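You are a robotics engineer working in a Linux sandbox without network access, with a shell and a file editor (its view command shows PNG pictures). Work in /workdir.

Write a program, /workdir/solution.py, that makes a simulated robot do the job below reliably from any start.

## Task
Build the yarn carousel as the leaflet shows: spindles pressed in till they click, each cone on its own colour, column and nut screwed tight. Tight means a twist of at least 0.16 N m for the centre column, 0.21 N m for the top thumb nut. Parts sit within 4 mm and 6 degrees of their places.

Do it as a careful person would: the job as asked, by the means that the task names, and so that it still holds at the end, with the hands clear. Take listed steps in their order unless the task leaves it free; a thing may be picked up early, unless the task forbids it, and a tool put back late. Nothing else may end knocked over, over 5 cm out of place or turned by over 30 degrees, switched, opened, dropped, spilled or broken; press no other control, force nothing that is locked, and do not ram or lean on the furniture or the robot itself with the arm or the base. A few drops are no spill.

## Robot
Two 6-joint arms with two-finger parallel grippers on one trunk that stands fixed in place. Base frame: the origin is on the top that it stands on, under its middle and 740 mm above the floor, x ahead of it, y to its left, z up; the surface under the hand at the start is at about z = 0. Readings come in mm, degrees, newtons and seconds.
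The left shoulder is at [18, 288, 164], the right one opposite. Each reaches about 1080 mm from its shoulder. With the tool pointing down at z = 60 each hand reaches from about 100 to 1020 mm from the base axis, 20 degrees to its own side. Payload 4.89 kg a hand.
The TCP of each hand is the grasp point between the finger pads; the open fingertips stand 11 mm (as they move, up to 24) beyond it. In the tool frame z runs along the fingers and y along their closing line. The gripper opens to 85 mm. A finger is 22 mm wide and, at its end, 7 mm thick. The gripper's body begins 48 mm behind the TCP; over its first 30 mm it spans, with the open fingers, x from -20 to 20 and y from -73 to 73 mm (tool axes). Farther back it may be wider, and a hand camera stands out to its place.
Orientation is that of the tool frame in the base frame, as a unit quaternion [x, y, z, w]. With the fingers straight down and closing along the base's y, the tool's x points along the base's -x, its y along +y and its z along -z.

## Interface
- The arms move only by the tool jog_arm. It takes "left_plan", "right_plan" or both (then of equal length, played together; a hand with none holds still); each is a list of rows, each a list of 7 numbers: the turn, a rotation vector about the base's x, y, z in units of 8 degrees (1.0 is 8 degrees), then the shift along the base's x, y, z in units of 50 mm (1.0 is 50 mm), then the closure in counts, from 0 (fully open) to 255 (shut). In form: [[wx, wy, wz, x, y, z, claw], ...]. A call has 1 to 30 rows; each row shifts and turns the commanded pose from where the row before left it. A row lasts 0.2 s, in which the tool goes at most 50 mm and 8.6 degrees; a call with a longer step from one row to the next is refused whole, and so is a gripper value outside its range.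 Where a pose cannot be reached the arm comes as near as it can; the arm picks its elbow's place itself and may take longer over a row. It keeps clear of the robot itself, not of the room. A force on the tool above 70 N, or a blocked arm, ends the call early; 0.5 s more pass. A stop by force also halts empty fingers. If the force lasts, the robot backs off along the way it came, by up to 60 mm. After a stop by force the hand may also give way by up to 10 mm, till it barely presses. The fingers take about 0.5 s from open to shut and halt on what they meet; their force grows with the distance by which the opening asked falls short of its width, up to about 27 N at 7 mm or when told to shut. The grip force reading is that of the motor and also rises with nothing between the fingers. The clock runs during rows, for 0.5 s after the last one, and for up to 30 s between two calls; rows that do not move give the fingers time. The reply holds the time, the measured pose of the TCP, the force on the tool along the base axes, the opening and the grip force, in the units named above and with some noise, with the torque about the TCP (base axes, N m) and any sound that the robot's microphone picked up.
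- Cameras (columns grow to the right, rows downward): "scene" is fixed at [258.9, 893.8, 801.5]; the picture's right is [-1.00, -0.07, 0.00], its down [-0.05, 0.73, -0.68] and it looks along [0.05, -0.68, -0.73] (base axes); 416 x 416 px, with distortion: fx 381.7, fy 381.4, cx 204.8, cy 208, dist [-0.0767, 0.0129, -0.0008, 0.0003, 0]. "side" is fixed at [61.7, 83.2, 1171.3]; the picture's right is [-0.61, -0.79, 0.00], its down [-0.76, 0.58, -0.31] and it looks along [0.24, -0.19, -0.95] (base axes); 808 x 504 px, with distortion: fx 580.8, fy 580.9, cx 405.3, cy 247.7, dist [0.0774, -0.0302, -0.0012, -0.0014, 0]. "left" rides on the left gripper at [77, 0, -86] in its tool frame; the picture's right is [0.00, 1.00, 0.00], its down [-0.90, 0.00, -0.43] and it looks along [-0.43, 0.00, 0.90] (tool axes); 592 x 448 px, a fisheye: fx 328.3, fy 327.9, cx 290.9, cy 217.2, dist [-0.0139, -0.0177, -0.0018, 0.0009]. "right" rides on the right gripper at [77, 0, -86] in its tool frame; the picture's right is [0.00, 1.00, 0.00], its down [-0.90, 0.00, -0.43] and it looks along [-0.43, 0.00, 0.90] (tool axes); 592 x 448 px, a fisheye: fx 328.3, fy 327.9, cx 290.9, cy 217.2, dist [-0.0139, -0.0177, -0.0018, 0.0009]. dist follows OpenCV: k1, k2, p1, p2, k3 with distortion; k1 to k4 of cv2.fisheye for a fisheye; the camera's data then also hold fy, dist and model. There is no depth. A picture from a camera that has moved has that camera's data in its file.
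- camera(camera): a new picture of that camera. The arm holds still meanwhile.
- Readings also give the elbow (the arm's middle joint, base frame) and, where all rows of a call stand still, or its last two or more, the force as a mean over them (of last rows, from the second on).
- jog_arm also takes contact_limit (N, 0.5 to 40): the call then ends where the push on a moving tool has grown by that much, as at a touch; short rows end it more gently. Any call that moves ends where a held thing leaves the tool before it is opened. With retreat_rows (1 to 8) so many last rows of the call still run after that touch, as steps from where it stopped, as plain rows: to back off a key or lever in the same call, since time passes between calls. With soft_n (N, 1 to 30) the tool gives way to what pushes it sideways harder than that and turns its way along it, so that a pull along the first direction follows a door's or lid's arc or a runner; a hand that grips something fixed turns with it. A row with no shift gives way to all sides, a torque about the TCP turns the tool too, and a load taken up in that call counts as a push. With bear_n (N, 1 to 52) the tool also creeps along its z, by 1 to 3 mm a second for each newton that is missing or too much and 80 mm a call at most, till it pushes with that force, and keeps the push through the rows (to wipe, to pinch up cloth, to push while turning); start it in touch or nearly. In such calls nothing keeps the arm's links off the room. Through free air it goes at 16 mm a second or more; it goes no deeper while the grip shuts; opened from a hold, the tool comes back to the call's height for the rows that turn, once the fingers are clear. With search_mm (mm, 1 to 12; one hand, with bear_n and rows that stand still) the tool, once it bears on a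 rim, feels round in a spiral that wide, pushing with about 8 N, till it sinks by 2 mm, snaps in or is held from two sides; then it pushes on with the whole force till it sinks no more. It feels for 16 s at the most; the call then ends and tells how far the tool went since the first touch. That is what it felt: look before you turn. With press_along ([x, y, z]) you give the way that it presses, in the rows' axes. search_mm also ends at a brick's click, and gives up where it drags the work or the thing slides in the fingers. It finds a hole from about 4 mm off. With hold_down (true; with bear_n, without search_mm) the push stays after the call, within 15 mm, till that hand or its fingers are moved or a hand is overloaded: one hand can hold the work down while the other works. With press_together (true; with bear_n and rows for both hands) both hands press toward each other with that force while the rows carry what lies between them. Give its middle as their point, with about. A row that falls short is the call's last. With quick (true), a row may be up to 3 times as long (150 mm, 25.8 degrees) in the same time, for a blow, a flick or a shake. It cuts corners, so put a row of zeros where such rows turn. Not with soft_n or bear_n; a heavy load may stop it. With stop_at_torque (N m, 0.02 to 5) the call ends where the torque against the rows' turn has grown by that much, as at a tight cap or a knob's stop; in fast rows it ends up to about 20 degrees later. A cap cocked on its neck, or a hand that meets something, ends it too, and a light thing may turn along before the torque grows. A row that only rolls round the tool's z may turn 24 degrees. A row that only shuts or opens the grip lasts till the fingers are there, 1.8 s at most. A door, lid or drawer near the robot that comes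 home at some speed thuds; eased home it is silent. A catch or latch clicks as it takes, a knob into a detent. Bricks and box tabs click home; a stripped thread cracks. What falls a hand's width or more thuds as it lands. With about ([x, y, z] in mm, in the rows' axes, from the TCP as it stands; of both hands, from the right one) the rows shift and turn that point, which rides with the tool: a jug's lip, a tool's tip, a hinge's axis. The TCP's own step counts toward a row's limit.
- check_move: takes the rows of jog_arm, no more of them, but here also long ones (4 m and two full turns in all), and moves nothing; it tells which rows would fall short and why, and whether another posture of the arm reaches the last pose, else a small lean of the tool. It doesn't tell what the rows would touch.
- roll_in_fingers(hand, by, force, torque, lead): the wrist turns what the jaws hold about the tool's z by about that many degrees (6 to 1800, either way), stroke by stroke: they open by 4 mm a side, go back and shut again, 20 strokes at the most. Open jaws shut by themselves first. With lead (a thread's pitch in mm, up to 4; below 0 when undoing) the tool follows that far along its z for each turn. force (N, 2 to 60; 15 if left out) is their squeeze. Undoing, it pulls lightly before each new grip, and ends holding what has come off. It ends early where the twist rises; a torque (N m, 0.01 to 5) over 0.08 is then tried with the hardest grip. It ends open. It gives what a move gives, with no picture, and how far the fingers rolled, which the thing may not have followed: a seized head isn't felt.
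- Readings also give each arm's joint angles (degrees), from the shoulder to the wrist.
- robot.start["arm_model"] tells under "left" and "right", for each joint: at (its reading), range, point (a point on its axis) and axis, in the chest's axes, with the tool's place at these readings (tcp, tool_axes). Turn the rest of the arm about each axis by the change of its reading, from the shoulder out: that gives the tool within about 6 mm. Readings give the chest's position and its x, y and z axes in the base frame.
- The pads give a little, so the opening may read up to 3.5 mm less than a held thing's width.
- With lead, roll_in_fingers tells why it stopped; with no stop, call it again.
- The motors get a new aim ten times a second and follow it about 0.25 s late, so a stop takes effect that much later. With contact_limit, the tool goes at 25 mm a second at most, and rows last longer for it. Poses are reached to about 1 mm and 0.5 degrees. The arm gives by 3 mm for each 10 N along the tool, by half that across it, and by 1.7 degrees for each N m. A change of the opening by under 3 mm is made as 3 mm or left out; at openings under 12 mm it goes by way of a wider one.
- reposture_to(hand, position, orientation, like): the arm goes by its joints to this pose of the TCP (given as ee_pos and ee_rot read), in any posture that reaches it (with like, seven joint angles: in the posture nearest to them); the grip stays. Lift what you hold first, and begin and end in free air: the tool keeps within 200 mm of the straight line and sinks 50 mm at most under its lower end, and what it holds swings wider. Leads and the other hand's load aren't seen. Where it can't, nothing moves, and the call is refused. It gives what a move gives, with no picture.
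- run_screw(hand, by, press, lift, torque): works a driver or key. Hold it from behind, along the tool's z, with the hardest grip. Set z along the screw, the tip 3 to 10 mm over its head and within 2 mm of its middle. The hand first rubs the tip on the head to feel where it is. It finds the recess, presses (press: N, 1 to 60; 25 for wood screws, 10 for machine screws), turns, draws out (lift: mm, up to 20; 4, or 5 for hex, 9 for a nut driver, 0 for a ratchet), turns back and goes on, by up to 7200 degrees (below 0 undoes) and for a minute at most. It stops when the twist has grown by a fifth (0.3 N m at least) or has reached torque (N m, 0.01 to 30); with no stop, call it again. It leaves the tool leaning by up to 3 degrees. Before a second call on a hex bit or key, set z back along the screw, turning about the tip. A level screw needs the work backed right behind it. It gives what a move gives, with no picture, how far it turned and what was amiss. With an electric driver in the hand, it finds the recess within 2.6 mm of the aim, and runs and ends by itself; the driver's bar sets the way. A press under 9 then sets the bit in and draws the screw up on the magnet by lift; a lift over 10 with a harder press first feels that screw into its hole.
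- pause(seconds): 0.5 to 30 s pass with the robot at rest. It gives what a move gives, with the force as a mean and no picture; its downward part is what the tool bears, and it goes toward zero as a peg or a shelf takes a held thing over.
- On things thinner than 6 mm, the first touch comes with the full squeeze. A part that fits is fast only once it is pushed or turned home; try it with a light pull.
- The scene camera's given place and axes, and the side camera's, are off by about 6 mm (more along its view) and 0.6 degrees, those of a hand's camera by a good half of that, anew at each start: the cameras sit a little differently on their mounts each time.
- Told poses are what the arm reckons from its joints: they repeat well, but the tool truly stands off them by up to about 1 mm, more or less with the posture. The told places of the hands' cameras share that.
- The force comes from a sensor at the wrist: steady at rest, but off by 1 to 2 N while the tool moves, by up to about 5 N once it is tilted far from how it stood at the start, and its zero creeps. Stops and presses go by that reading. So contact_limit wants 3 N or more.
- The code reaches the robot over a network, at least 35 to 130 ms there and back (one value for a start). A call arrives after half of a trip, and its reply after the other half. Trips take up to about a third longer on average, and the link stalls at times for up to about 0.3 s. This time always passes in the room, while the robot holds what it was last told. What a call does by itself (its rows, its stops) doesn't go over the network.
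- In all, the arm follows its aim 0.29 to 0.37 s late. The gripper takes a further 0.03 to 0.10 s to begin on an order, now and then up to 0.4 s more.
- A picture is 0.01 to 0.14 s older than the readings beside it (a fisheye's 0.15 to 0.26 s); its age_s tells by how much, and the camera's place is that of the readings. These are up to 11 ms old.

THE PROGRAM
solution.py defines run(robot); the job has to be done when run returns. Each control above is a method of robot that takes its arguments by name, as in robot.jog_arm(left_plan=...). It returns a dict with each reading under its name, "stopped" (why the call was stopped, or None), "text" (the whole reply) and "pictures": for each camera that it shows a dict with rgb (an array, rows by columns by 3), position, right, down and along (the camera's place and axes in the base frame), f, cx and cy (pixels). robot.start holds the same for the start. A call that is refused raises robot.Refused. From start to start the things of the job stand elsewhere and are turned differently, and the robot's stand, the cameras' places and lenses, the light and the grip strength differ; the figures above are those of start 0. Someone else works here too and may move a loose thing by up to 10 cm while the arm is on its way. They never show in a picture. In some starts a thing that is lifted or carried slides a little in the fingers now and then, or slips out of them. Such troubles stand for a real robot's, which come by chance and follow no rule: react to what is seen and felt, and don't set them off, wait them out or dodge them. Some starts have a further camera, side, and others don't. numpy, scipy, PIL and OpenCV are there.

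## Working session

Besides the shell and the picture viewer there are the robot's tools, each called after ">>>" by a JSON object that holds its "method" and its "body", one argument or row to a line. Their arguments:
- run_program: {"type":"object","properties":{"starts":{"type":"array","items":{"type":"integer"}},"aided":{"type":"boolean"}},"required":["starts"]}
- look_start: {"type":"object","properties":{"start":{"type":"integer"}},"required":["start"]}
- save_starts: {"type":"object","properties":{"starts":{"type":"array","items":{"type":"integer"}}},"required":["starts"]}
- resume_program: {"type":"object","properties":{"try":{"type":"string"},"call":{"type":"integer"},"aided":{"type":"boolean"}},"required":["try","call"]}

Start 0 reads:
t: 0.0
left_ee_pos: [640.6, 94.3, 271.1]
left_ee_rot: [0.0, 1.0, 0.0, 0.0]
left_wrist_force: [0.0, 0.0, 0.0]
left_wrist_torque: [0.0, 0.0, 0.0]
left_opening: 85.3
left_gripper_force: 0.1
left_joint angles: [17.7, 22.4, 0.0, 73.9, 96.4, 90.0, 17.6]
left_elbow: [212.0, 363.7, 557.0]
right_ee_pos: [487.2, -405.2, 296.0]
right_ee_rot: [0.0, 1.0, -0.001, 0.0]
right_wrist_force: [0.0, 0.0, 0.0]
right_wrist_torque: [0.0, 0.0, 0.0]
right_opening: 85.3
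right_gripper_force: 0.0
right_joint angles: [-16.2, -11.3, 0.0, 107.6, 96.3, 90.1, -16.3]
right_elbow: [-17.7, -390.0, 581.2]
chest position: [0.0, 0.1, 163.9]
chest axes: [[1.0, 0.0, 0.0], [0.0, 1.0, 0.0], [0.0, 0.0, 1.0]]
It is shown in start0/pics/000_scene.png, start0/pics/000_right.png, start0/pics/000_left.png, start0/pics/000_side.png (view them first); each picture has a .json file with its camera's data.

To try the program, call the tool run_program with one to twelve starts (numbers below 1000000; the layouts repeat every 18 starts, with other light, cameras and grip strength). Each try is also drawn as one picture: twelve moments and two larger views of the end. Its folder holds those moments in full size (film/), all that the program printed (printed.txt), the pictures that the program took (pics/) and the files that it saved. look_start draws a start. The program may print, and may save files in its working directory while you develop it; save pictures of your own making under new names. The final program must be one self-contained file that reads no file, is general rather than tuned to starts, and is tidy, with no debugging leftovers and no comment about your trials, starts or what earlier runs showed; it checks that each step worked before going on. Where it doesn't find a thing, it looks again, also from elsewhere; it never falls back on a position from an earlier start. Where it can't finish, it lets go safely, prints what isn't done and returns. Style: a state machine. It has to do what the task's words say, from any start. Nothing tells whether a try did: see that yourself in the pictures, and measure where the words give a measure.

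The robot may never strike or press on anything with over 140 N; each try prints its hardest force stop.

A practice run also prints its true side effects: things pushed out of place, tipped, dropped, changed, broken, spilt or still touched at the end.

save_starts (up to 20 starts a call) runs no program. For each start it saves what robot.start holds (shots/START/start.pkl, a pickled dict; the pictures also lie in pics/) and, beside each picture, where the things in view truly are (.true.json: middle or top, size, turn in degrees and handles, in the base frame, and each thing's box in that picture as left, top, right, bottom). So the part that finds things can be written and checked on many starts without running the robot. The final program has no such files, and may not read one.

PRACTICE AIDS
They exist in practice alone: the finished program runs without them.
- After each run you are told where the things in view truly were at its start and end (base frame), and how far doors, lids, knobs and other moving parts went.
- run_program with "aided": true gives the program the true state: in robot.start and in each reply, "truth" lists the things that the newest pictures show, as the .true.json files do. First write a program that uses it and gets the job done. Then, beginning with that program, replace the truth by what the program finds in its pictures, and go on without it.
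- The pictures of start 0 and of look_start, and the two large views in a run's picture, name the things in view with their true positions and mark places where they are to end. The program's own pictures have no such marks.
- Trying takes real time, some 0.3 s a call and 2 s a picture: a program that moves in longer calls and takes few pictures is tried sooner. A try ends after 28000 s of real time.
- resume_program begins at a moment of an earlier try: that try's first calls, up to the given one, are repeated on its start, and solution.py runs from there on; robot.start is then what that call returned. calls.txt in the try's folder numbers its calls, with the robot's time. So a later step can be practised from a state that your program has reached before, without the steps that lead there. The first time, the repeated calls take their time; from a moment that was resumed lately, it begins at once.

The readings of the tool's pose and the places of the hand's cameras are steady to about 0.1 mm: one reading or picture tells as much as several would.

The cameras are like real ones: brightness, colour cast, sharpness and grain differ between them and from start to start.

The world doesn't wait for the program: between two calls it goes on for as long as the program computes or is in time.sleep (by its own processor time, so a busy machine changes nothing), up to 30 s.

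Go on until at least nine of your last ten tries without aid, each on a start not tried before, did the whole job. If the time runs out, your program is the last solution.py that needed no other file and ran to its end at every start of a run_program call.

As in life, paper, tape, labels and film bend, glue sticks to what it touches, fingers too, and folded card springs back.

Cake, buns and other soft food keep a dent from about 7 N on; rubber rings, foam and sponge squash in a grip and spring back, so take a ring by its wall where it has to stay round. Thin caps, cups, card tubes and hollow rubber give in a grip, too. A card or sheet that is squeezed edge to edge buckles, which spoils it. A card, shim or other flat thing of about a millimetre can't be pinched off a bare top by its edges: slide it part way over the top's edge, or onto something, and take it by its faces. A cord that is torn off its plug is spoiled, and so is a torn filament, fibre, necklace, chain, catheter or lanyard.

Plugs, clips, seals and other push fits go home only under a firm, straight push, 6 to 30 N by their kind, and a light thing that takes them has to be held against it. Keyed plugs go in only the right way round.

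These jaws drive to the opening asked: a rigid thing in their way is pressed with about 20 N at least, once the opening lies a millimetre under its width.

```bash
cd /workdir; ls -laR . | head -60; nproc; free -g; python3 -c "import cv2, numpy, scipy; print(cv2.__version__, numpy.__version__, scipy.__version__)"
```

```text
.:
total 16
drwxr-xr-x  4 agent agent 4096 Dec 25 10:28 .
drwxr-xr-x 22 root  root  4096 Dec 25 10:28 ..
drwxr-xr-x  2 agent agent 4096 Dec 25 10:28 pics
drwxr-xr-x  3 agent agent 4096 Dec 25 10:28 start0

./pics:
total 8
drwxr-xr-x 2 agent agent 4096 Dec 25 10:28 .
drwxr-xr-x 4 agent agent 4096 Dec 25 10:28 ..

./start0:
total 12
drwxr-xr-x 3 agent agent 4096 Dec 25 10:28 .
drwxr-xr-x 4 agent agent 4096 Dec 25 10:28 ..
drwxr-xr-x 2 agent agent 4096 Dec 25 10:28 pics

./start0/pics:
total 1528
drwxr-xr-x 2 agent agent   4096 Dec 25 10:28 .
drwxr-xr-x 3 agent agent   4096 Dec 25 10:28 ..
-rw-r--r-- 1 agent agent    270 Jan  1  1970 000_left.json
-rw-r--r-- 1 agent agent 337234 Jan  1  1970 000_left.png
-rw-r--r-- 1 agent agent    273 Jan  1  1970 000_right.json
-rw-r--r-- 1 agent agent 371266 Jan  1  1970 000_right.png
-rw-r--r-- 1 agent agent    275 Jan  1  1970 000_scene.json
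-rw-r--r-- 1 agent agent 229861 Jan  1  1970 000_scene.png
-rw-r--r-- 1 agent agent    275 Jan  1  1970 000_side.json
-rw-r--r-- 1 agent agent 593231 Jan  1  1970 000_side.png
2
               total        used        free      shared  buff/cache   available
Mem:               3           0           3           0           0           3
Swap:              0           0           0
4.12.0 2.3.5 1.16.1
```

View /workdir/start0/pics/000_scene.png

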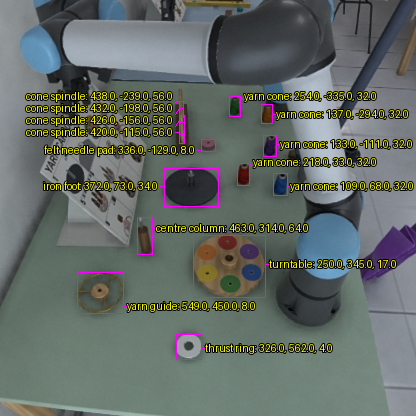

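View /workdir/start0/pics/000_side.png

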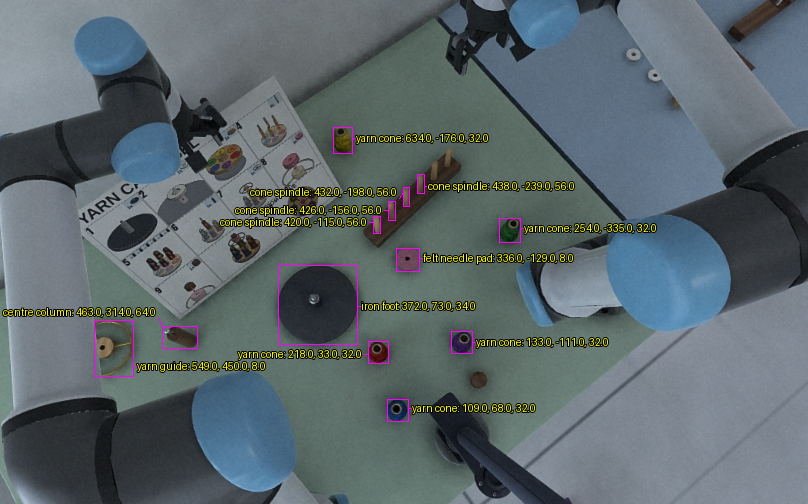

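View /workdir/start0/pics/000_left.png

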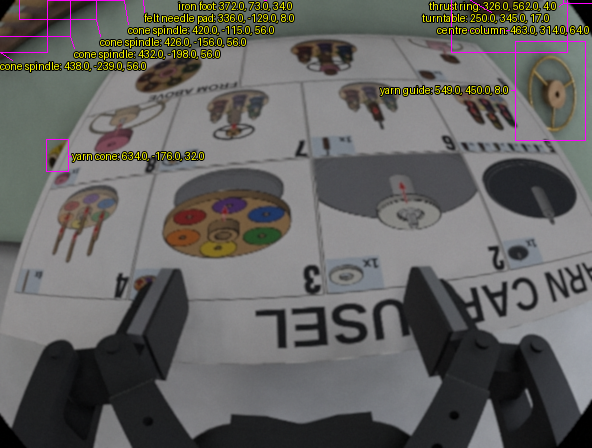

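View /workdir/start0/pics/000_right.png

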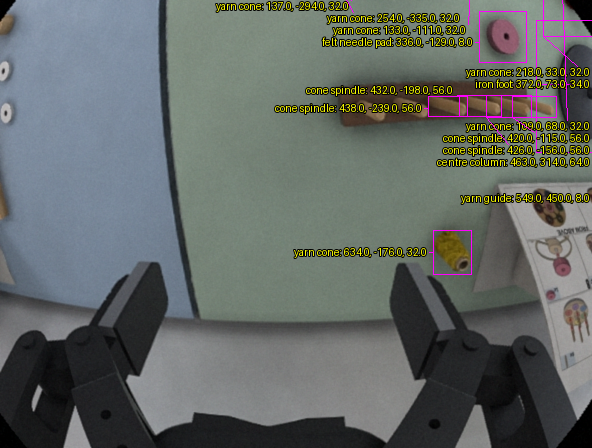

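>>> {"method": "save_starts", "body": {
  "starts": [0,1,2,3,4,5,6,7,8,9,10,11,12,13,14,15,16,17]
}}

```text
shots/0: start.pkl, pics/000_scene.true.json, pics/000_right.true.json, pics/000_left.true.json, pics/000_side.true.json
shots/1: start.pkl, pics/000_scene.true.json, pics/000_right.true.json, pics/000_left.true.json, pics/000_side.true.json
shots/2: start.pkl, pics/000_scene.true.json, pics/000_right.true.json, pics/000_left.true.json, pics/000_side.true.json
shots/3: start.pkl, pics/000_scene.true.json, pics/000_right.true.json, pics/000_left.true.json, pics/000_side.true.json
shots/4: start.pkl, pics/000_scene.true.json, pics/000_right.true.json, pics/000_left.true.json, pics/000_side.true.json
shots/5: start.pkl, pics/000_scene.true.json, pics/000_right.true.json, pics/000_left.true.json, pics/000_side.true.json
shots/6: start.pkl, pics/000_scene.true.json, pics/000_right.true.json, pics/000_left.true.json, pics/000_side.true.json
shots/7: start.pkl, pics/000_scene.true.json, pics/000_right.true.json, pics/000_left.true.json, pics/000_side.true.json
shots/8: start.pkl, pics/000_scene.true.json, pics/000_right.true.json, pics/000_left.true.json, pics/000_side.true.json
shots/9: start.pkl, pics/000_scene.true.json, pics/000_right.true.json, pics/000_left.true.json, pics/000_side.true.json
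shots/10: start.pkl, pics/000_scene.true.json, pics/000_right.true.json, pics/000_left.true.json, pics/000_side.true.json
shots/11: start.pkl, pics/000_scene.true.json, pics/000_right.true.json, pics/000_left.true.json, pics/000_side.true.json
shots/12: start.pkl, pics/000_scene.true.json, pics/000_right.true.json, pics/000_left.true.json, pics/000_side.true.json
shots/13: start.pkl, pics/000_scene.true.json, pics/000_right.true.json, pics/000_left.true.json, pics/000_side.true.json
shots/14: start.pkl, pics/000_scene.true.json, pics/000_right.true.json, pics/000_left.true.json, pics/000_side.true.json
shots/15: start.pkl, pics/000_scene.true.json, pics/000_right.true.json, pics/000_left.true.json, pics/000_side.true.json
shots/16: start.pkl, pics/000_scene.true.json, pics/000_right.true.json, pics/000_left.true.json, pics/000_side.true.json
shots/17: start.pkl, pics/000_scene.true.json, pics/000_right.true.json, pics/000_left.true.json, pics/000_side.true.json
```

```bash
cd /workdir; cat start0/pics/*.json; ls -R . | head -60
```

```text
{"position": [563.2, 94.1, 357.0], "right": [0.0009, 1.0, -0.0007], "down": [0.9026, -0.0005, 0.4307], "along": [0.4307, -0.001, -0.9026], "f": 328.3, "cx": 290.9, "cy": 217.2, "fy": 327.9, "dist": [-0.0139, -0.0177, -0.0018, 0.0009], "model": "fisheye", "age_s": 0.215}{"position": [411.8, -404.7, 382.1], "right": [-0.0001, 1.0, -0.0015], "down": [0.9026, 0.0008, 0.4305], "along": [0.4305, -0.0013, -0.9026], "f": 328.3, "cx": 290.9, "cy": 217.2, "fy": 327.9, "dist": [-0.0139, -0.0177, -0.0018, 0.0009], "model": "fisheye", "age_s": 0.218}{"position": [258.9, 893.8, 801.5], "right": [-0.9975, -0.0709, 0.0], "down": [-0.0518, 0.7283, -0.6833], "along": [0.0484, -0.6816, -0.7301], "f": 381.7, "cx": 204.8, "cy": 208.0, "fy": 381.4, "dist":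 [-0.0767, 0.0129, -0.0008, 0.0003, 0], "model": "radial", "age_s": 0.117}{"position": [61.7, 83.2, 1171.3], "right": [-0.6082, -0.7938, 0.0], "down": [-0.7553, 0.5786, -0.3078], "along": [0.2443, -0.1872, -0.9515], "f": 580.8, "cx": 405.3, "cy": 247.7, "fy": 580.9, "dist": [0.0774, -0.0302, -0.0012, -0.0014, 0], "model": "radial", "age_s": 0.094}.:
pics
shots
start0

./pics:

./shots:
0
1
10
11
12
13
14
15
16
17
2
3
4
5
6
7
8
9

./shots/0:
pics
start.pkl

./shots/0/pics:
000_left.json
000_left.png
000_left.true.json
000_right.json
000_right.png
000_right.true.json
000_scene.json
000_scene.png
000_scene.true.json
000_side.json
000_side.png
000_side.true.json

./shots/1:
pics
start.pkl

./shots/1/pics:
000_left.json
000_left.png
000_left.true.json
000_right.json
000_right.png
000_right.true.json
000_scene.json
000_scene.png
000_scene.true.json
000_side.json
```

```bash
cd /workdir; cat shots/0/pics/000_side.true.json; echo; cat shots/0/pics/000_scene.true.json; echo; python3 -c "
import pickle
d=pickle.load(open('shots/0/start.pkl','rb'))
for k,v in d.items():
    if k=='pictures':
        for c,p in v.items(): print(c,{a:(b.shape if a=='rgb' else b) for a,b in p.items()})
    else: print(k,v)
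"
```

```text
{"time_s": 0.0, "things": [{"name": "iron foot", "centre": [372.0, 73.0, 34.0], "size": [160.0, 160.0, 68.0], "yaw": -5.0, "tilt": 0, "foot_top_z": [0.0, 68.0], "box": [278, 265, 357, 344]}, {"name": "thrust ring", "centre": [326.0, 562.0, 4.0], "size": [54.0, 51.0, 8.0], "yaw": -24.0, "tilt": 0, "foot_top_z": [0.0, 8.0]}, {"name": "turntable", "centre": [250.0, 345.0, 17.0], "size": [176.0, 176.0, 34.0], "yaw": -84.0, "tilt": 0, "foot_top_z": [0.0, 34.0]}, {"name": "yarn cone", "centre": [218.0, 33.0, 32.0], "size": [39.0, 37.0, 64.0], "yaw": -105.0, "tilt": 0, "foot_top_z": [0.0, 64.0], "box": [368, 341, 388, 363]}, {"name": "yarn cone", "centre": [137.0, -294.0, 32.0], "size": [39.0, 37.0, 64.0], "yaw": 117.0, "tilt": 0, "foot_top_z": [0.0, 64.0]}, {"name": "yarn cone", "centre": [634.0, -176.0, 32.0], "size": [39.0, 37.0, 64.0], "yaw": -30.0, "tilt": 0, "foot_top_z": [0.0, 64.0], "box": [333, 127, 352, 153]}, {"name": "yarn cone", "centre": [254.0, -335.0, 32.0], "size": [39.0, 37.0, 64.0], "yaw": 9.0, "tilt": 0, "foot_top_z": [0.0, 64.0], "box": [499, 218, 520, 242]}, {"name": "yarn cone", "centre": [109.0, 68.0, 32.0], "size": [39.0, 37.0, 64.0], "yaw": -72.0, "tilt": 0, "foot_top_z": [0.0, 64.0], "box": [387, 399, 408, 421]}, {"name": "yarn cone", "centre": [133.0, -111.0, 32.0], "size": [39.0, 37.0, 64.0], "yaw": -108.0, "tilt": 0, "foot_top_z": [0.0, 64.0], "box": [451, 331, 472, 353]}, {"name": "yarn guide", "centre": [549.0, 450.0, 8.0], "size": [109.0, 109.0, 16.0], "yaw": 4.0, "tilt": 0, "foot_top_z": [0.0, 16.0], "box": [94, 320, 133, 376]}, {"name": "felt needle pad", "centre": [336.0, -129.0, 8.0], "size": [48.0, 46.0, 16.0], "yaw": -169.0, "tilt": 0, "foot_top_z": [0.0, 16.0], "box": [396, 248, 419, 271]}, {"name": "centre column", "centre":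 [463.0, 314.0, 64.0], "size": [28.0, 28.0, 128.0], "yaw": -33.0, "tilt": 0, "foot_top_z": [0.0, 128.0], "box": [162, 326, 197, 348]}, {"name": "cone spindle", "centre": [420.0, -115.0, 56.0], "size": [12.0, 12.0, 87.0], "yaw": 8.0, "tilt": 0, "foot_top_z": [12.0, 99.0], "box": [373, 216, 380, 233]}, {"name": "cone spindle", "centre": [426.0, -156.0, 56.0], "size": [12.0, 12.0, 87.0], "yaw": 8.0, "tilt": 0, "foot_top_z": [12.0, 99.0], "box": [388, 201, 395, 220]}, {"name": "cone spindle", "centre": [432.0, -198.0, 56.0], "size": [12.0, 12.0, 87.0], "yaw": 8.0, "tilt": 0, "foot_top_z": [12.0, 99.0], "box": [403, 187, 409, 206]}, {"name": "cone spindle", "centre": [438.0, -239.0, 56.0], "size": [12.0, 12.0, 87.0], "yaw": 8.0, "tilt": 0, "foot_top_z": [12.0, 99.0], "box": [417, 174, 424, 193]}]}
{"time_s": 0.0, "things": [{"name": "iron foot", "centre": [372.0, 73.0, 34.0], "size": [160.0, 160.0, 68.0], "yaw": -5.0, "tilt": 0, "foot_top_z": [0.0, 68.0], "box": [164, 168, 218, 206]}, {"name": "thrust ring", "centre": [326.0, 562.0, 4.0], "size": [54.0, 51.0, 8.0], "yaw": -24.0, "tilt": 0, "foot_top_z": [0.0, 8.0], "box": [176, 334, 201, 359]}, {"name": "turntable", "centre": [250.0, 345.0, 17.0], "size": [176.0, 176.0, 34.0], "yaw": -84.0, "tilt": 0, "foot_top_z": [0.0, 34.0], "box": [193, 235, 265, 297]}, {"name": "yarn cone", "centre": [218.0, 33.0, 32.0], "size": [39.0, 37.0, 64.0], "yaw": -105.0, "tilt": 0, "foot_top_z": [0.0, 64.0], "box": [237, 163, 249, 185]}, {"name": "yarn cone", "centre": [137.0, -294.0, 32.0], "size": [39.0, 37.0, 64.0], "yaw": 117.0, "tilt": 0, "foot_top_z": [0.0, 64.0], "box": [261, 104, 272, 123]}, {"name": "yarn cone", "centre": [634.0, -176.0, 32.0], "size": [39.0, 37.0, 64.0], "yaw": -30.0, "tilt": 0, "foot_top_z": [0.0, 64.0]}, {"name": "yarn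 cone", "centre": [254.0, -335.0, 32.0], "size": [39.0, 37.0, 64.0], "yaw": 9.0, "tilt": 0, "foot_top_z": [0.0, 64.0], "box": [229, 96, 240, 116]}, {"name": "yarn cone", "centre": [109.0, 68.0, 32.0], "size": [39.0, 37.0, 64.0], "yaw": -72.0, "tilt": 0, "foot_top_z": [0.0, 64.0], "box": [273, 173, 287, 195]}, {"name": "yarn cone", "centre": [133.0, -111.0, 32.0], "size": [39.0, 37.0, 64.0], "yaw": -108.0, "tilt": 0, "foot_top_z": [0.0, 64.0], "box": [263, 135, 276, 156]}, {"name": "yarn guide", "centre": [549.0, 450.0, 8.0], "size": [109.0, 109.0, 16.0], "yaw": 4.0, "tilt": 0, "foot_top_z": [0.0, 16.0], "box": [77, 272, 123, 313]}, {"name": "felt needle pad", "centre": [336.0, -129.0, 8.0], "size": [48.0, 46.0, 16.0], "yaw": -169.0, "tilt": 0, "foot_top_z": [0.0, 16.0], "box": [201, 139, 215, 151]}, {"name": "centre column", "centre": [463.0, 314.0, 64.0], "size": [28.0, 28.0, 128.0], "yaw": -33.0, "tilt": 0, "foot_top_z": [0.0, 128.0], "box": [137, 217, 152, 254]}, {"name": "cone spindle", "centre": [420.0, -115.0, 56.0], "size": [12.0, 12.0, 87.0], "yaw": 8.0, "tilt": 0, "foot_top_z": [12.0, 99.0], "box": [179, 122, 184, 143]}, {"name": "cone spindle", "centre": [426.0, -156.0, 56.0], "size": [12.0, 12.0, 87.0], "yaw": 8.0, "tilt": 0, "foot_top_z": [12.0, 99.0], "box": [179, 115, 184, 134]}, {"name": "cone spindle", "centre": [432.0, -198.0, 56.0], "size": [12.0, 12.0, 87.0], "yaw": 8.0, "tilt": 0, "foot_top_z": [12.0, 99.0], "box": [179, 108, 183, 117]}, {"name": "cone spindle", "centre": [438.0, -239.0, 56.0], "size": [12.0, 12.0, 87.0], "yaw": 8.0, "tilt": 0, "foot_top_z": [12.0, 99.0], "box": [179, 101, 183, 115]}]}
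stopped None
text t: 0.0
left_ee_pos: [640.6, 94.3, 271.1]
left_ee_rot: [0.0, 1.0, 0.0, 0.0]
left_wrist_force: [0.0, 0.0, 0.0]
left_wrist_torque: [0.0, 0.0, 0.0]
left_opening: 85.3
left_gripper_force: 0.1
left_joint angles: [17.7, 22.4, 0.0, 73.9, 96.4, 90.0, 17.6]
left_elbow: [212.0, 363.7, 557.0]
right_ee_pos: [487.2, -405.2, 296.0]
right_ee_rot: [0.0, 1.0, -0.001, 0.0]
right_wrist_force: [0.0, 0.0, 0.0]
right_wrist_torque: [0.0, 0.0, 0.0]
right_opening: 85.3
right_gripper_force: 0.0
right_joint angles: [-16.2, -11.3, 0.0, 107.6, 96.3, 90.1, -16.3]
right_elbow: [-17.7, -390.0, 581.2]
chest position: [0.0, 0.1, 163.9]
chest axes: [[1.0, 0.0, 0.0], [0.0, 1.0, 0.0], [0.0, 0.0, 1.0]]
t 0.0
left_ee_pos [640.6, 94.3, 271.1]
left_ee_rot [0.0, 1.0, 0.0, 0.0]
left_wrist_force [0.0, 0.0, 0.0]
left_wrist_torque [0.0, 0.0, 0.0]
left_opening 85.3
left_gripper_force 0.1
left_joint angles [17.7, 22.4, 0.0, 73.9, 96.4, 90.0, 17.6]
left_elbow [212.0, 363.7, 557.0]
right_ee_pos [487.2, -405.2, 296.0]
right_ee_rot [0.0, 1.0, -0.001, 0.0]
right_wrist_force [0.0, 0.0, 0.0]
right_wrist_torque [0.0, 0.0, 0.0]
right_opening 85.3
right_gripper_force 0.0
right_joint angles [-16.2, -11.3, 0.0, 107.6, 96.3, 90.1, -16.3]
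right_elbow [-17.7, -390.0, 581.2]
chest position [0.0, 0.1, 163.9]
chest axes [[1.0, 0.0, 0.0], [0.0, 1.0, 0.0], [0.0, 0.0, 1.0]]
scene {'position': array([258.9, 893.8, 801.5]), 'right': array([-0.9975, -0.0709,  0.    ]), 'down': array([-0.0518,  0.7283, -0.6833]), 'along': array([ 0.0484, -0.6816, -0.7301]), 'f': 381.7, 'cx': 204.8, 'cy': 208.0, 'fy': 381.4, 'dist': array([-0.0767,  0.0129, -0.0008,  0.0003,  0.    ]), 'model': 'radial', 'age_s': 0.117, 'rgb': (416, 416, 3)}
right {'position': array([ 411.8, -404.7,  382.1]), 'right': array([-1.0e-04,  1.0e+00, -1.5e-03]), 'down': array([9.026e-01, 8.000e-04, 4.305e-01]), 'along': array([ 0.4305, -0.0013, -0.9026]), 'f': 328.3, 'cx': 290.9, 'cy': 217.2, 'fy': 327.9, 'dist': array([-0.0139, -0.0177, -0.0018,  0.0009]), 'model': 'fisheye', 'age_s': 0.218, 'rgb': (448, 592, 3)}
left {'position': array([563.2,  94.1, 357. ]), 'right': array([ 9.e-04,  1.e+00, -7.e-04]), 'down': array([ 9.026e-01, -5.000e-04,  4.307e-01]), 'along': array([ 0.4307, -0.001 , -0.9026]), 'f': 328.3, 'cx': 290.9, 'cy': 217.2, 'fy': 327.9, 'dist': array([-0.0139, -0.0177, -0.0018,  0.0009]), 'model': 'fisheye', 'age_s': 0.215, 'rgb': (448, 592, 3)}
side {'position': array([  61.7,   83.2, 1171.3]), 'right': array([-0.6082, -0.7938,  0.    ]), 'down': array([-0.7553,  0.5786, -0.3078]), 'along': array([ 0.2443, -0.1872, -0.9515]), 'f': 580.8, 'cx': 405.3, 'cy': 247.7, 'fy': 580.9, 'dist': array([ 0.0774, -0.0302, -0.0012, -0.0014,  0.    ]), 'model': 'radial', 'age_s': 0.094, 'rgb': (504, 808, 3)}
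arm_model {'left': {'at': [17.67, 22.44, 0.0, 73.95, 96.41, 90.01, 17.65], 'range': [[-170.0, 170.0], [-95.0, 112.0], [0.0, 0.0], [2.0, 164.0], [-66.0, 273.0], [-170.0, 170.0], [-175.0, 175.0]], 'point': [[60.0, 420.0, 0.0], [18.1, 288.5, 0.0], [18.1, 288.5, 0.0], [212.4, 364.1, 392.9], [583.6, 245.8, 349.3], [545.1, 124.8, 349.3], [640.4, 94.5, 249.3]], 'axis': [[0.0, 0.0, -1.0], [0.3036, 0.9528, 0.0], [0.0, 0.0, 0.0], [0.3036, 0.9528, 0.0], [-0.3036, -0.9528, 0.0], [0.9528, -0.3036, 0.0005], [-0.0005, 0.0001, 1.0]], 'slides': [False, False, False, False, False, False, False], 'tcp': [640.5, 94.4, 107.3], 'tool_axes': [[-1.0, 0.0005, -0.0005], [0.0005, 1.0, -0.0001], [0.0005, -0.0001, -1.0]]}, 'right': {'at': [-16.23, -11.35, 0.0, 107.59, 96.28, 90.07, -16.28], 'range': [[-170.0, 170.0], [-95.0, 112.0], [0.0, 0.0], [2.0, 164.0], [-66.0, 273.0], [-170.0, 170.0], [-175.0, 175.0]], 'point': [[60.0, -420.0, 0.0], [98.6, -287.5, 0.0], [98.6, -287.5, 0.0], [-18.3, -389.9, 416.7], [355.8, -498.8, 374.1], [391.3, -376.9, 374.1], [487.4, -405.0, 274.2]], 'axis': [[0.0, 0.0, 1.0], [0.2795, 0.9601, 0.0], [0.0, 0.0, 0.0], [0.2795, 0.9601, 0.0], [-0.2795, -0.9601, 0.0], [-0.9601, 0.2795, -0.0008], [0.0004, -0.0013, -1.0]], 'slides': [False, False, False, False, False, False, False], 'tcp': [487.4, -405.2, 132.2], 'tool_axes': [[-1.0, -0.0008, -0.0004], [-0.0008, 1.0, -0.0013], [0.0004, -0.0013, -1.0]]}}
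```

```bash
cd /workdir; cat > mont.py <<'E'
import sys,cv2,numpy as np
def mont(files,cols,out,scale=1.0,labels=None):
    ims=[]
    for i,f in enumerate(files):
        im=cv2.imread(f) if isinstance(f,str) else f.copy()
        if im is None: continue
        if scale!=1: im=cv2.resize(im,None,fx=scale,fy=scale,interpolation=cv2.INTER_AREA if scale<1 else cv2.INTER_CUBIC)
        lab=labels[i] if labels else (f[-28:] if isinstance(f,str) else str(i))
        cv2.putText(im,lab,(3,14),0,0.45,(0,255,255),1)
        ims.append(im)
    h=max(i.shape[0] for i in ims);w=max(i.shape[1] for i in ims)
    rows=(len(ims)+cols-1)//cols
    M=np.zeros((rows*h,cols*w,3),np.uint8)
    for k,im in enumerate(ims):
        M[k//cols*h:k//cols*h+im.shape[0],k%cols*w:k%cols*w+im.shape[1]]=im
    cv2.imwrite(out,M)
if __name__=='__main__':
    mont(sys.argv[4:],int(sys.argv[2]),sys.argv[1],float(sys.argv[3]))
E
mkdir -p v; python3 mont.py v/a.png 4 1 $(for i in 0 1 2 3 4 5 6 7 8 9 10 11; do echo shots/$i/pics/000_scene.png; done)
python3 - <<'E'
import json,pickle,glob
for s in range(18):
    d=pickle.load(open(f'/workdir/shots/{s}/start.pkl','rb'))
    print(s,d['left_ee_pos'],d['right_ee_pos'],d['arm_model']['left']['point'][0],d['arm_model']['right']['point'][0],d['chest position'],{c:(p['rgb'].shape[:2],p['position'].round().tolist(),p['f']) for c,p in d['pictures'].items() if c in('scene','side')}, d['pictures']['left']['f'],d['pictures']['left']['rgb'].shape)
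E
```

```text
0 [640.6, 94.3, 271.1] [487.2, -405.2, 296.0] [60.0, 420.0, 0.0] [60.0, -420.0, 0.0] [0.0, 0.1, 163.9] {'scene': ((416, 416), [259.0, 894.0, 802.0], 381.7), 'side': ((504, 808), [62.0, 83.0, 1171.0], 580.8)} 328.3 (448, 592, 3)
1 [557.5, 63.8, 311.1] [566.9, -517.0, 282.9] [60.0, 420.0, 0.0] [60.0, -420.0, 0.0] [0.1, -0.0, 164.1] {'scene': ((416, 416), [111.0, -85.0, 1248.0], 307.5), 'side': ((504, 808), [163.0, 1110.0, 424.0], 650.5)} 328.3 (448, 592, 3)
2 [472.2, -52.3, 278.7] [430.9, -505.7, 247.3] [60.0, 420.0, 0.0] [60.0, -420.0, 0.0] [-0.1, -0.0, 163.9] {'scene': ((416, 416), [457.0, 733.0, 818.0], 416.6), 'side': ((504, 808), [-18.0, -69.0, 1154.0], 633.4)} 328.3 (448, 592, 3)
3 [558.1, 57.5, 317.5] [587.0, -485.0, 306.5] [60.0, 420.0, 0.0] [60.0, -420.0, 0.0] [0.0, 0.1, 164.2] {'scene': ((416, 416), [210.0, 916.0, 682.0], 356.0), 'side': ((504, 808), [67.0, 31.0, 1211.0], 500.1)} 328.3 (448, 592, 3)
4 [546.5, 125.2, 258.8] [504.9, -243.7, 342.8] [60.0, 420.0, 0.0] [60.0, -420.0, 0.0] [0.0, -0.0, 163.9] {'scene': ((416, 416), [268.0, 1347.0, 830.0], 518.6), 'side': ((504, 808), [60.0, -718.0, 530.0], 601.4)} 328.3 (448, 592, 3)
5 [469.4, -69.4, 246.8] [495.7, -632.8, 344.8] [60.0, 420.0, 0.0] [60.0, -420.0, 0.0] [0.0, 0.0, 163.9] {'scene': ((416, 416), [656.0, -709.0, 929.0], 404.2), 'side': ((504, 808), [-80.0, -51.0, 1151.0], 548.7)} 328.3 (448, 592, 3)
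6 [554.2, 90.1, 274.0] [471.1, -365.3, 312.5] [60.0, 420.0, 0.0] [60.0, -420.0, 0.0] [0.1, 0.1, 164.1] {'scene': ((416, 416), [-144.0, -18.0, 1157.0], 400.6), 'side': ((504, 808), [137.0, 515.0, 1485.0], 572.2)} 328.3 (448, 592, 3)
7 [546.1, 128.7, 338.1] [653.4, -281.8, 271.7] [60.0, 420.0, 0.0] [60.0, -420.0, 0.0] [0.0, -0.0, 163.9] {'scene': ((416, 416), [501.0, 855.0, 810.0], 370.2), 'side': ((504, 808), [-62.0, 31.0, 1094.0], 611.6)} 328.3 (448, 592, 3)
8 [538.8, 156.9, 341.6] [629.7, -284.7, 286.6] [60.0, 420.0, 0.0] [60.0, -420.0, 0.0] [0.1, 0.1, 164.0] {'scene': ((416, 416), [196.0, 960.0, 812.0], 381.9), 'side': ((504, 808), [84.0, 152.0, 1170.0], 547.4)} 328.3 (448, 592, 3)
9 [560.1, 23.0, 349.4] [610.2, -415.9, 245.2] [60.0, 420.0, 0.0] [60.0, -420.0, 0.0] [-0.0, -0.2, 164.0] {'scene': ((416, 416), [488.0, 1196.0, 1036.0], 518.6), 'side': ((504, 808), [-268.0, 337.0, 1515.0], 676.9)} 328.3 (448, 592, 3)
10 [558.2, 57.0, 320.3] [602.1, -349.9, 344.3] [60.0, 420.0, 0.0] [60.0, -420.0, 0.0] [0.0, -0.0, 164.0] {'scene': ((416, 416), [458.0, 827.0, 825.0], 390.3), 'side': ((504, 808), [7.0, -125.0, 1161.0], 576.3)} 328.3 (448, 592, 3)
11 [473.8, -30.0, 248.8] [408.0, -525.9, 300.8] [60.0, 420.0, 0.0] [60.0, -420.0, 0.0] [-0.1, 0.1, 164.2] {'scene': ((416, 416), [-99.0, -20.0, 838.0], 225.7), 'side': ((504, 808), [172.0, -150.0, 1176.0], 500.3)} 328.3 (448, 592, 3)
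12 [560.2, 36.4, 251.0] [582.6, -546.5, 321.8] [60.0, 420.0, 0.0] [60.0, -420.0, 0.0] [-0.1, -0.1, 163.9] {'scene': ((416, 416), [64.0, 883.0, 775.0], 394.3), 'side': ((504, 808), [-290.0, -1572.0, 908.0], 676.9)} 328.3 (448, 592, 3)
13 [560.6, -16.6, 329.7] [530.2, -589.2, 262.0] [60.0, 420.0, 0.0] [60.0, -420.0, 0.0] [0.1, 0.1, 164.0] {'scene': ((416, 416), [350.0, 1161.0, 917.0], 518.6), 'side': ((504, 808), [-100.0, 222.0, 1169.0], 512.8)} 328.3 (448, 592, 3)
14 [466.3, -88.0, 296.2] [408.2, -462.3, 289.2] [60.0, 420.0, 0.0] [60.0, -420.0, 0.0] [-0.2, 0.1, 163.9] {'scene': ((416, 416), [469.0, 726.0, 853.0], 402.2), 'side': ((504, 808), [54.0, -173.0, 1238.0], 676.9)} 328.3 (448, 592, 3)
15 [474.7, -13.7, 289.2] [475.9, -529.1, 334.4] [60.0, 420.0, 0.0] [60.0, -420.0, 0.0] [-0.1, 0.1, 164.0] {'scene': ((416, 416), [656.0, -661.0, 927.0], 417.3), 'side': ((504, 808), [82.0, -82.0, 1200.0], 623.5)} 328.3 (448, 592, 3)
16 [465.6, -92.3, 259.0] [163.8, -804.6, 302.9] [60.0, 420.0, 0.0] [60.0, -420.0, 0.0] [0.0, 0.1, 164.0] {'scene': ((416, 416), [656.0, -968.0, 878.0], 346.8), 'side': ((504, 808), [-79.0, 673.0, 458.0], 676.9)} 328.3 (448, 592, 3)
17 [387.3, -30.9, 333.4] [481.9, -530.4, 325.1] [60.0, 420.0, 0.0] [60.0, -420.0, 0.0] [0.0, -0.2, 164.0] {'scene': ((416, 416), [240.0, 922.0, 733.0], 428.5), 'side': ((504, 808), [-133.0, 13.0, 1216.0], 676.9)} 328.3 (448, 592, 3)
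```

View /workdir/v/a.png

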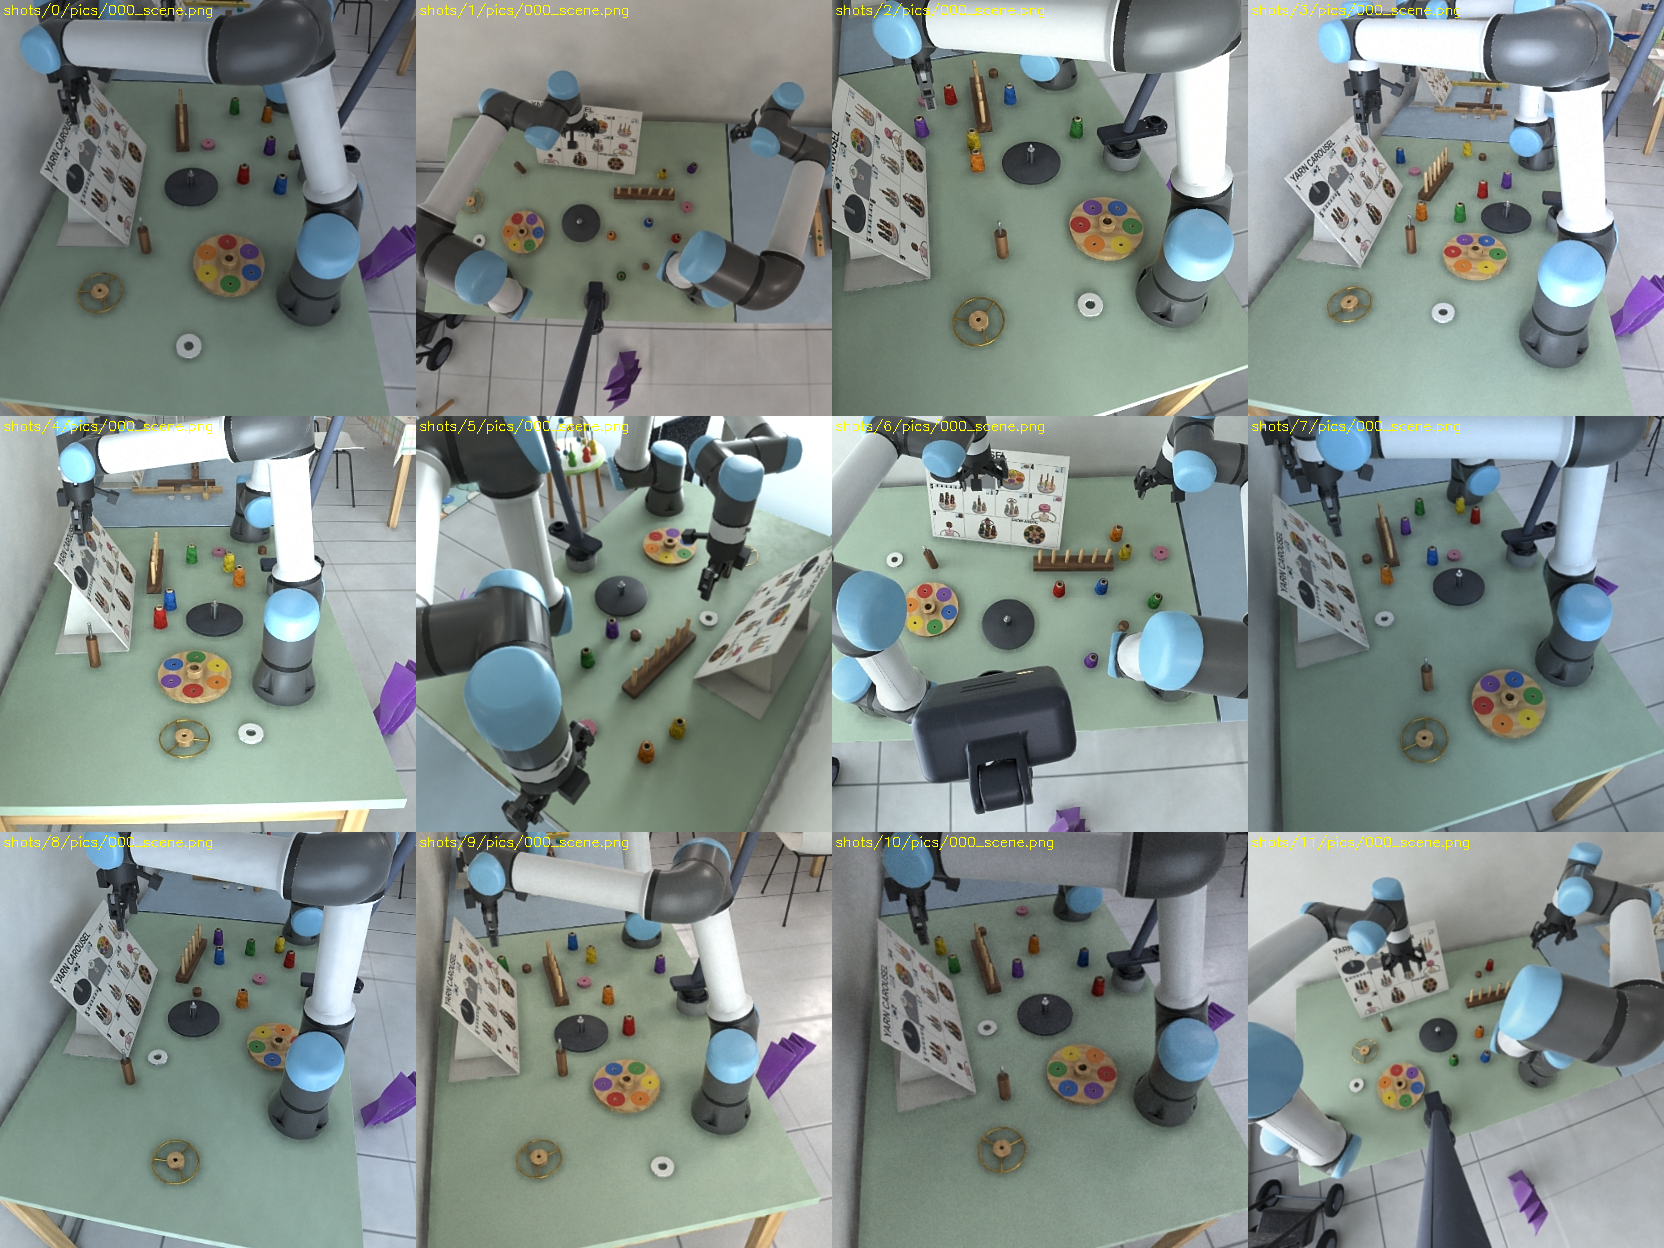

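```bash
cd /workdir; python3 - <<'E'
import json,pickle,glob
for s in range(18):
    T={}
    for f in glob.glob(f'/workdir/shots/{s}/pics/*.true.json'):
        for t in json.load(open(f))['things']:
            T[(t['name'],tuple(t['centre']))]=t
    print(s,'; '.join(f"{k[0][:9]} {int(k[1][0])},{int(k[1][1])}" for k in sorted(T)))
    if s<2: print({k[0]:t['size'] for k,t in T.items()})
names=set()
for f in glob.glob(f'/workdir/shots/*/pics/*.true.json'):
    for t in json.load(open(f))['things']:
        names.add((t['name'],tuple(t['size']),tuple(t['foot_top_z']),tuple(k for k in t if k!='box')))
for n in sorted(names):print(n)
E
```

```text
0 centre co 463,314; cone spin 420,-115; cone spin 426,-156; cone spin 432,-198; cone spin 438,-239; felt need 336,-129; iron foot 372,73; thrust ri 326,562; turntable 250,345; yarn cone 109,68; yarn cone 133,-111; yarn cone 137,-294; yarn cone 218,33; yarn cone 254,-335; yarn cone 634,-176; yarn guid 549,450
{'iron foot': [160.0, 160.0, 68.0], 'thrust ring': [54.0, 51.0, 8.0], 'turntable': [176.0, 176.0, 34.0], 'yarn cone': [39.0, 37.0, 64.0], 'yarn guide': [109.0, 109.0, 16.0], 'felt needle pad': [48.0, 46.0, 16.0], 'centre column': [28.0, 28.0, 128.0], 'cone spindle': [12.0, 12.0, 87.0]}
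1 centre co 527,344; cone spin 435,-201; cone spin 435,-159; cone spin 435,-117; cone spin 435,-75; felt need 384,-359; iron foot 306,79; thrust ri 219,501; turntable 261,314; yarn cone 95,-93; yarn cone 252,-312; yarn cone 257,-48; yarn cone 314,-199; yarn cone 522,-257; yarn cone 552,-383; yarn guid 384,555
{'iron foot': [160.0, 160.0, 68.0], 'thrust ring': [54.0, 51.0, 8.0], 'turntable': [176.0, 176.0, 34.0], 'yarn cone': [39.0, 37.0, 64.0], 'yarn guide': [109.0, 109.0, 16.0], 'felt needle pad': [48.0, 46.0, 16.0], 'centre column': [28.0, 28.0, 128.0], 'cone spindle': [12.0, 12.0, 87.0]}
2 centre co 385,218; cone spin 330,-358; cone spin 333,-316; cone spin 336,-274; cone spin 340,-232; felt need 495,-403; iron foot 245,-48; thrust ri 236,394; turntable 130,216; yarn cone 88,-125; yarn cone 237,-330; yarn cone 384,-155; yarn cone 389,-71; yarn cone 418,-382; yarn cone 521,-253; yarn guid 471,367
3 centre co 435,186; cone spin 430,-221; cone spin 437,-180; cone spin 445,-139; cone spin 452,-97; felt need 531,-258; iron foot 175,-12; thrust ri 310,390; turntable 256,184; yarn cone 178,-208; yarn cone 259,-131; yarn cone 320,18; yarn cone 349,-446; yarn cone 441,29; yarn cone 610,-340; yarn guid 536,401
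4 centre co 520,335; cone spin 393,-69; cone spin 393,-27; cone spin 394,-153; cone spin 394,-111; felt need 183,-263; iron foot 214,144; thrust ri 153,579; turntable 272,391; yarn cone 130,-51; yarn cone 156,-149; yarn cone 277,-207; yarn cone 340,78; yarn cone 364,168; yarn cone 544,-203; yarn guid 295,591
5 centre co 412,214; cone spin 410,-204; cone spin 416,-162; cone spin 422,-121; cone spin 428,-79; felt need 368,-445; iron foot 190,-47; thrust ri 449,24; turntable 199,221; yarn cone 163,-563; yarn cone 192,-400; yarn cone 251,-177; yarn cone 254,-293; yarn cone 518,-415; yarn cone 548,-324; yarn guid 415,325
6 centre co 461,279; cone spin 437,-188; cone spin 439,-146; cone spin 441,-105; cone spin 442,-63; felt need 463,-456; iron foot 248,45; thrust ri 487,407; turntable 306,284; yarn cone 117,-194; yarn cone 292,-406; yarn cone 345,-116; yarn cone 346,-248; yarn cone 463,-336; yarn cone 532,-316; yarn guid 212,501
7 centre co 419,391; cone spin 416,-221; cone spin 416,-179; cone spin 417,-137; cone spin 418,-95; felt need 214,-64; iron foot 241,76; thrust ri 485,144; turntable 246,490; yarn cone 81,-235; yarn cone 115,-315; yarn cone 264,-347; yarn cone 289,-58; yarn cone 340,-241; yarn cone 448,-12; yarn guid 462,523
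8 centre co 502,400; cone spin 448,-184; cone spin 451,-142; cone spin 455,-100; cone spin 459,-59; felt need 199,-95; iron foot 384,132; thrust ri 451,308; turntable 122,208; yarn cone 102,-203; yarn cone 141,-292; yarn cone 245,42; yarn cone 247,-253; yarn cone 352,-177; yarn cone 375,-301; yarn guid 330,603
9 centre co 435,205; cone spin 400,-107; cone spin 402,-149; cone spin 405,-191; cone spin 407,-233; felt need 313,-182; iron foot 361,57; thrust ri 250,552; turntable 276,290; yarn cone 50,-204; yarn cone 222,78; yarn cone 255,-74; yarn cone 268,-307; yarn cone 319,-404; yarn cone 572,-308; yarn guid 527,471
10 centre co 438,327; cone spin 414,-59; cone spin 418,-101; cone spin 422,-143; cone spin 426,-185; felt need 249,-449; iron foot 282,83; thrust ri 453,102; turntable 238,307; yarn cone 106,28; yarn cone 111,-111; yarn cone 253,-211; yarn cone 328,-104; yarn cone 522,-169; yarn cone 560,-273; yarn guid 468,466
11 centre co 412,101; cone spin 435,-401; cone spin 435,-359; cone spin 435,-317; cone spin 435,-275; felt need 254,-506; iron foot 324,-91; thrust ri 207,265; turntable 155,102; yarn cone 166,-241; yarn cone 186,-345; yarn cone 190,-117; yarn cone 276,-256; yarn cone 297,-640; yarn cone 608,-434; yarn guid 339,214
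12 centre co 486,352; cone spin 435,-201; cone spin 435,-159; cone spin 435,-117; cone spin 435,-75; felt need 353,-226; iron foot 186,108; thrust ri 249,467; turntable 341,307; yarn cone 213,-214; yarn cone 256,-300; yarn cone 330,-143; yarn cone 380,79; yarn cone 536,-233; yarn cone 629,-303; yarn guid 424,497
13 centre co 466,241; cone spin 421,-305; cone spin 424,-263; cone spin 427,-221; cone spin 430,-179; felt need 294,-420; iron foot 361,-53; thrust ri 448,310; turntable 198,182; yarn cone 91,-87; yarn cone 95,-185; yarn cone 216,-215; yarn cone 345,-215; yarn cone 398,-556; yarn cone 575,-353; yarn guid 292,435
14 centre co 467,102; cone spin 290,-339; cone spin 309,-377; cone spin 327,-415; cone spin 345,-453; felt need 59,-165; iron foot 303,-126; thrust ri 252,273; turntable 217,87; yarn cone 152,-211; yarn cone 202,-529; yarn cone 327,-595; yarn cone 394,-271; yarn cone 445,-167; yarn cone 481,-406; yarn guid 420,389
15 centre co 488,216; cone spin 431,-184; cone spin 433,-226; cone spin 435,-268; cone spin 438,-310; felt need 319,-228; iron foot 273,-57; thrust ri 263,429; turntable 109,209; yarn cone 220,-201; yarn cone 344,-558; yarn cone 346,-311; yarn cone 392,189; yarn cone 473,-513; yarn cone 507,-387; yarn guid 487,357
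16 centre co 389,84; cone spin 435,-401; cone spin 435,-359; cone spin 435,-317; cone spin 435,-275; felt need 338,-495; iron foot 283,-107; thrust ri 332,233; turntable 144,117; yarn cone 139,-538; yarn cone 218,-319; yarn cone 302,-231; yarn cone 310,-649; yarn cone 433,-130; yarn cone 579,-379; yarn guid 447,221
17 centre co 522,278; cone spin 345,-330; cone spin 364,-292; cone spin 383,-255; cone spin 402,-217; felt need 514,-394; iron foot 283,7; thrust ri 251,441; turntable 302,249; yarn cone 106,-42; yarn cone 165,-145; yarn cone 206,-226; yarn cone 394,-487; yarn cone 415,8; yarn cone 528,-285; yarn guid 542,417
('centre column', (28.0, 28.0, 128.0), (0.0, 128.0), ('name', 'centre', 'size', 'yaw', 'tilt', 'foot_top_z'))
('cone spindle', (12.0, 12.0, 87.0), (12.0, 99.0), ('name', 'centre', 'size', 'yaw', 'tilt', 'foot_top_z'))
('felt needle pad', (48.0, 46.0, 16.0), (0.0, 16.0), ('name', 'centre', 'size', 'yaw', 'tilt', 'foot_top_z'))
('iron foot', (160.0, 160.0, 68.0), (0.0, 68.0), ('name', 'centre', 'size', 'yaw', 'tilt', 'foot_top_z'))
('thrust ring', (54.0, 51.0, 8.0), (0.0, 8.0), ('name', 'centre', 'size', 'yaw', 'tilt', 'foot_top_z'))
('turntable', (176.0, 176.0, 34.0), (0.0, 34.0), ('name', 'centre', 'size', 'yaw', 'tilt', 'foot_top_z'))
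('yarn cone', (39.0, 37.0, 64.0), (0.0, 64.0), ('name', 'centre', 'size', 'yaw', 'tilt', 'foot_top_z'))
('yarn guide', (109.0, 109.0, 16.0), (0.0, 16.0), ('name', 'centre', 'size', 'yaw', 'tilt', 'foot_top_z'))
```

```bash
cd /workdir; python3 mont.py v/a.png 3 1 $(for i in 1 2 5 6 11 12 13 16 17; do echo shots/$i/pics/000_left.png; done); python3 mont.py v/b.png 2 1 $(for i in 1 2 3 5 6 7; do echo shots/$i/pics/000_side.png; done)
```

```text
(no output)
```

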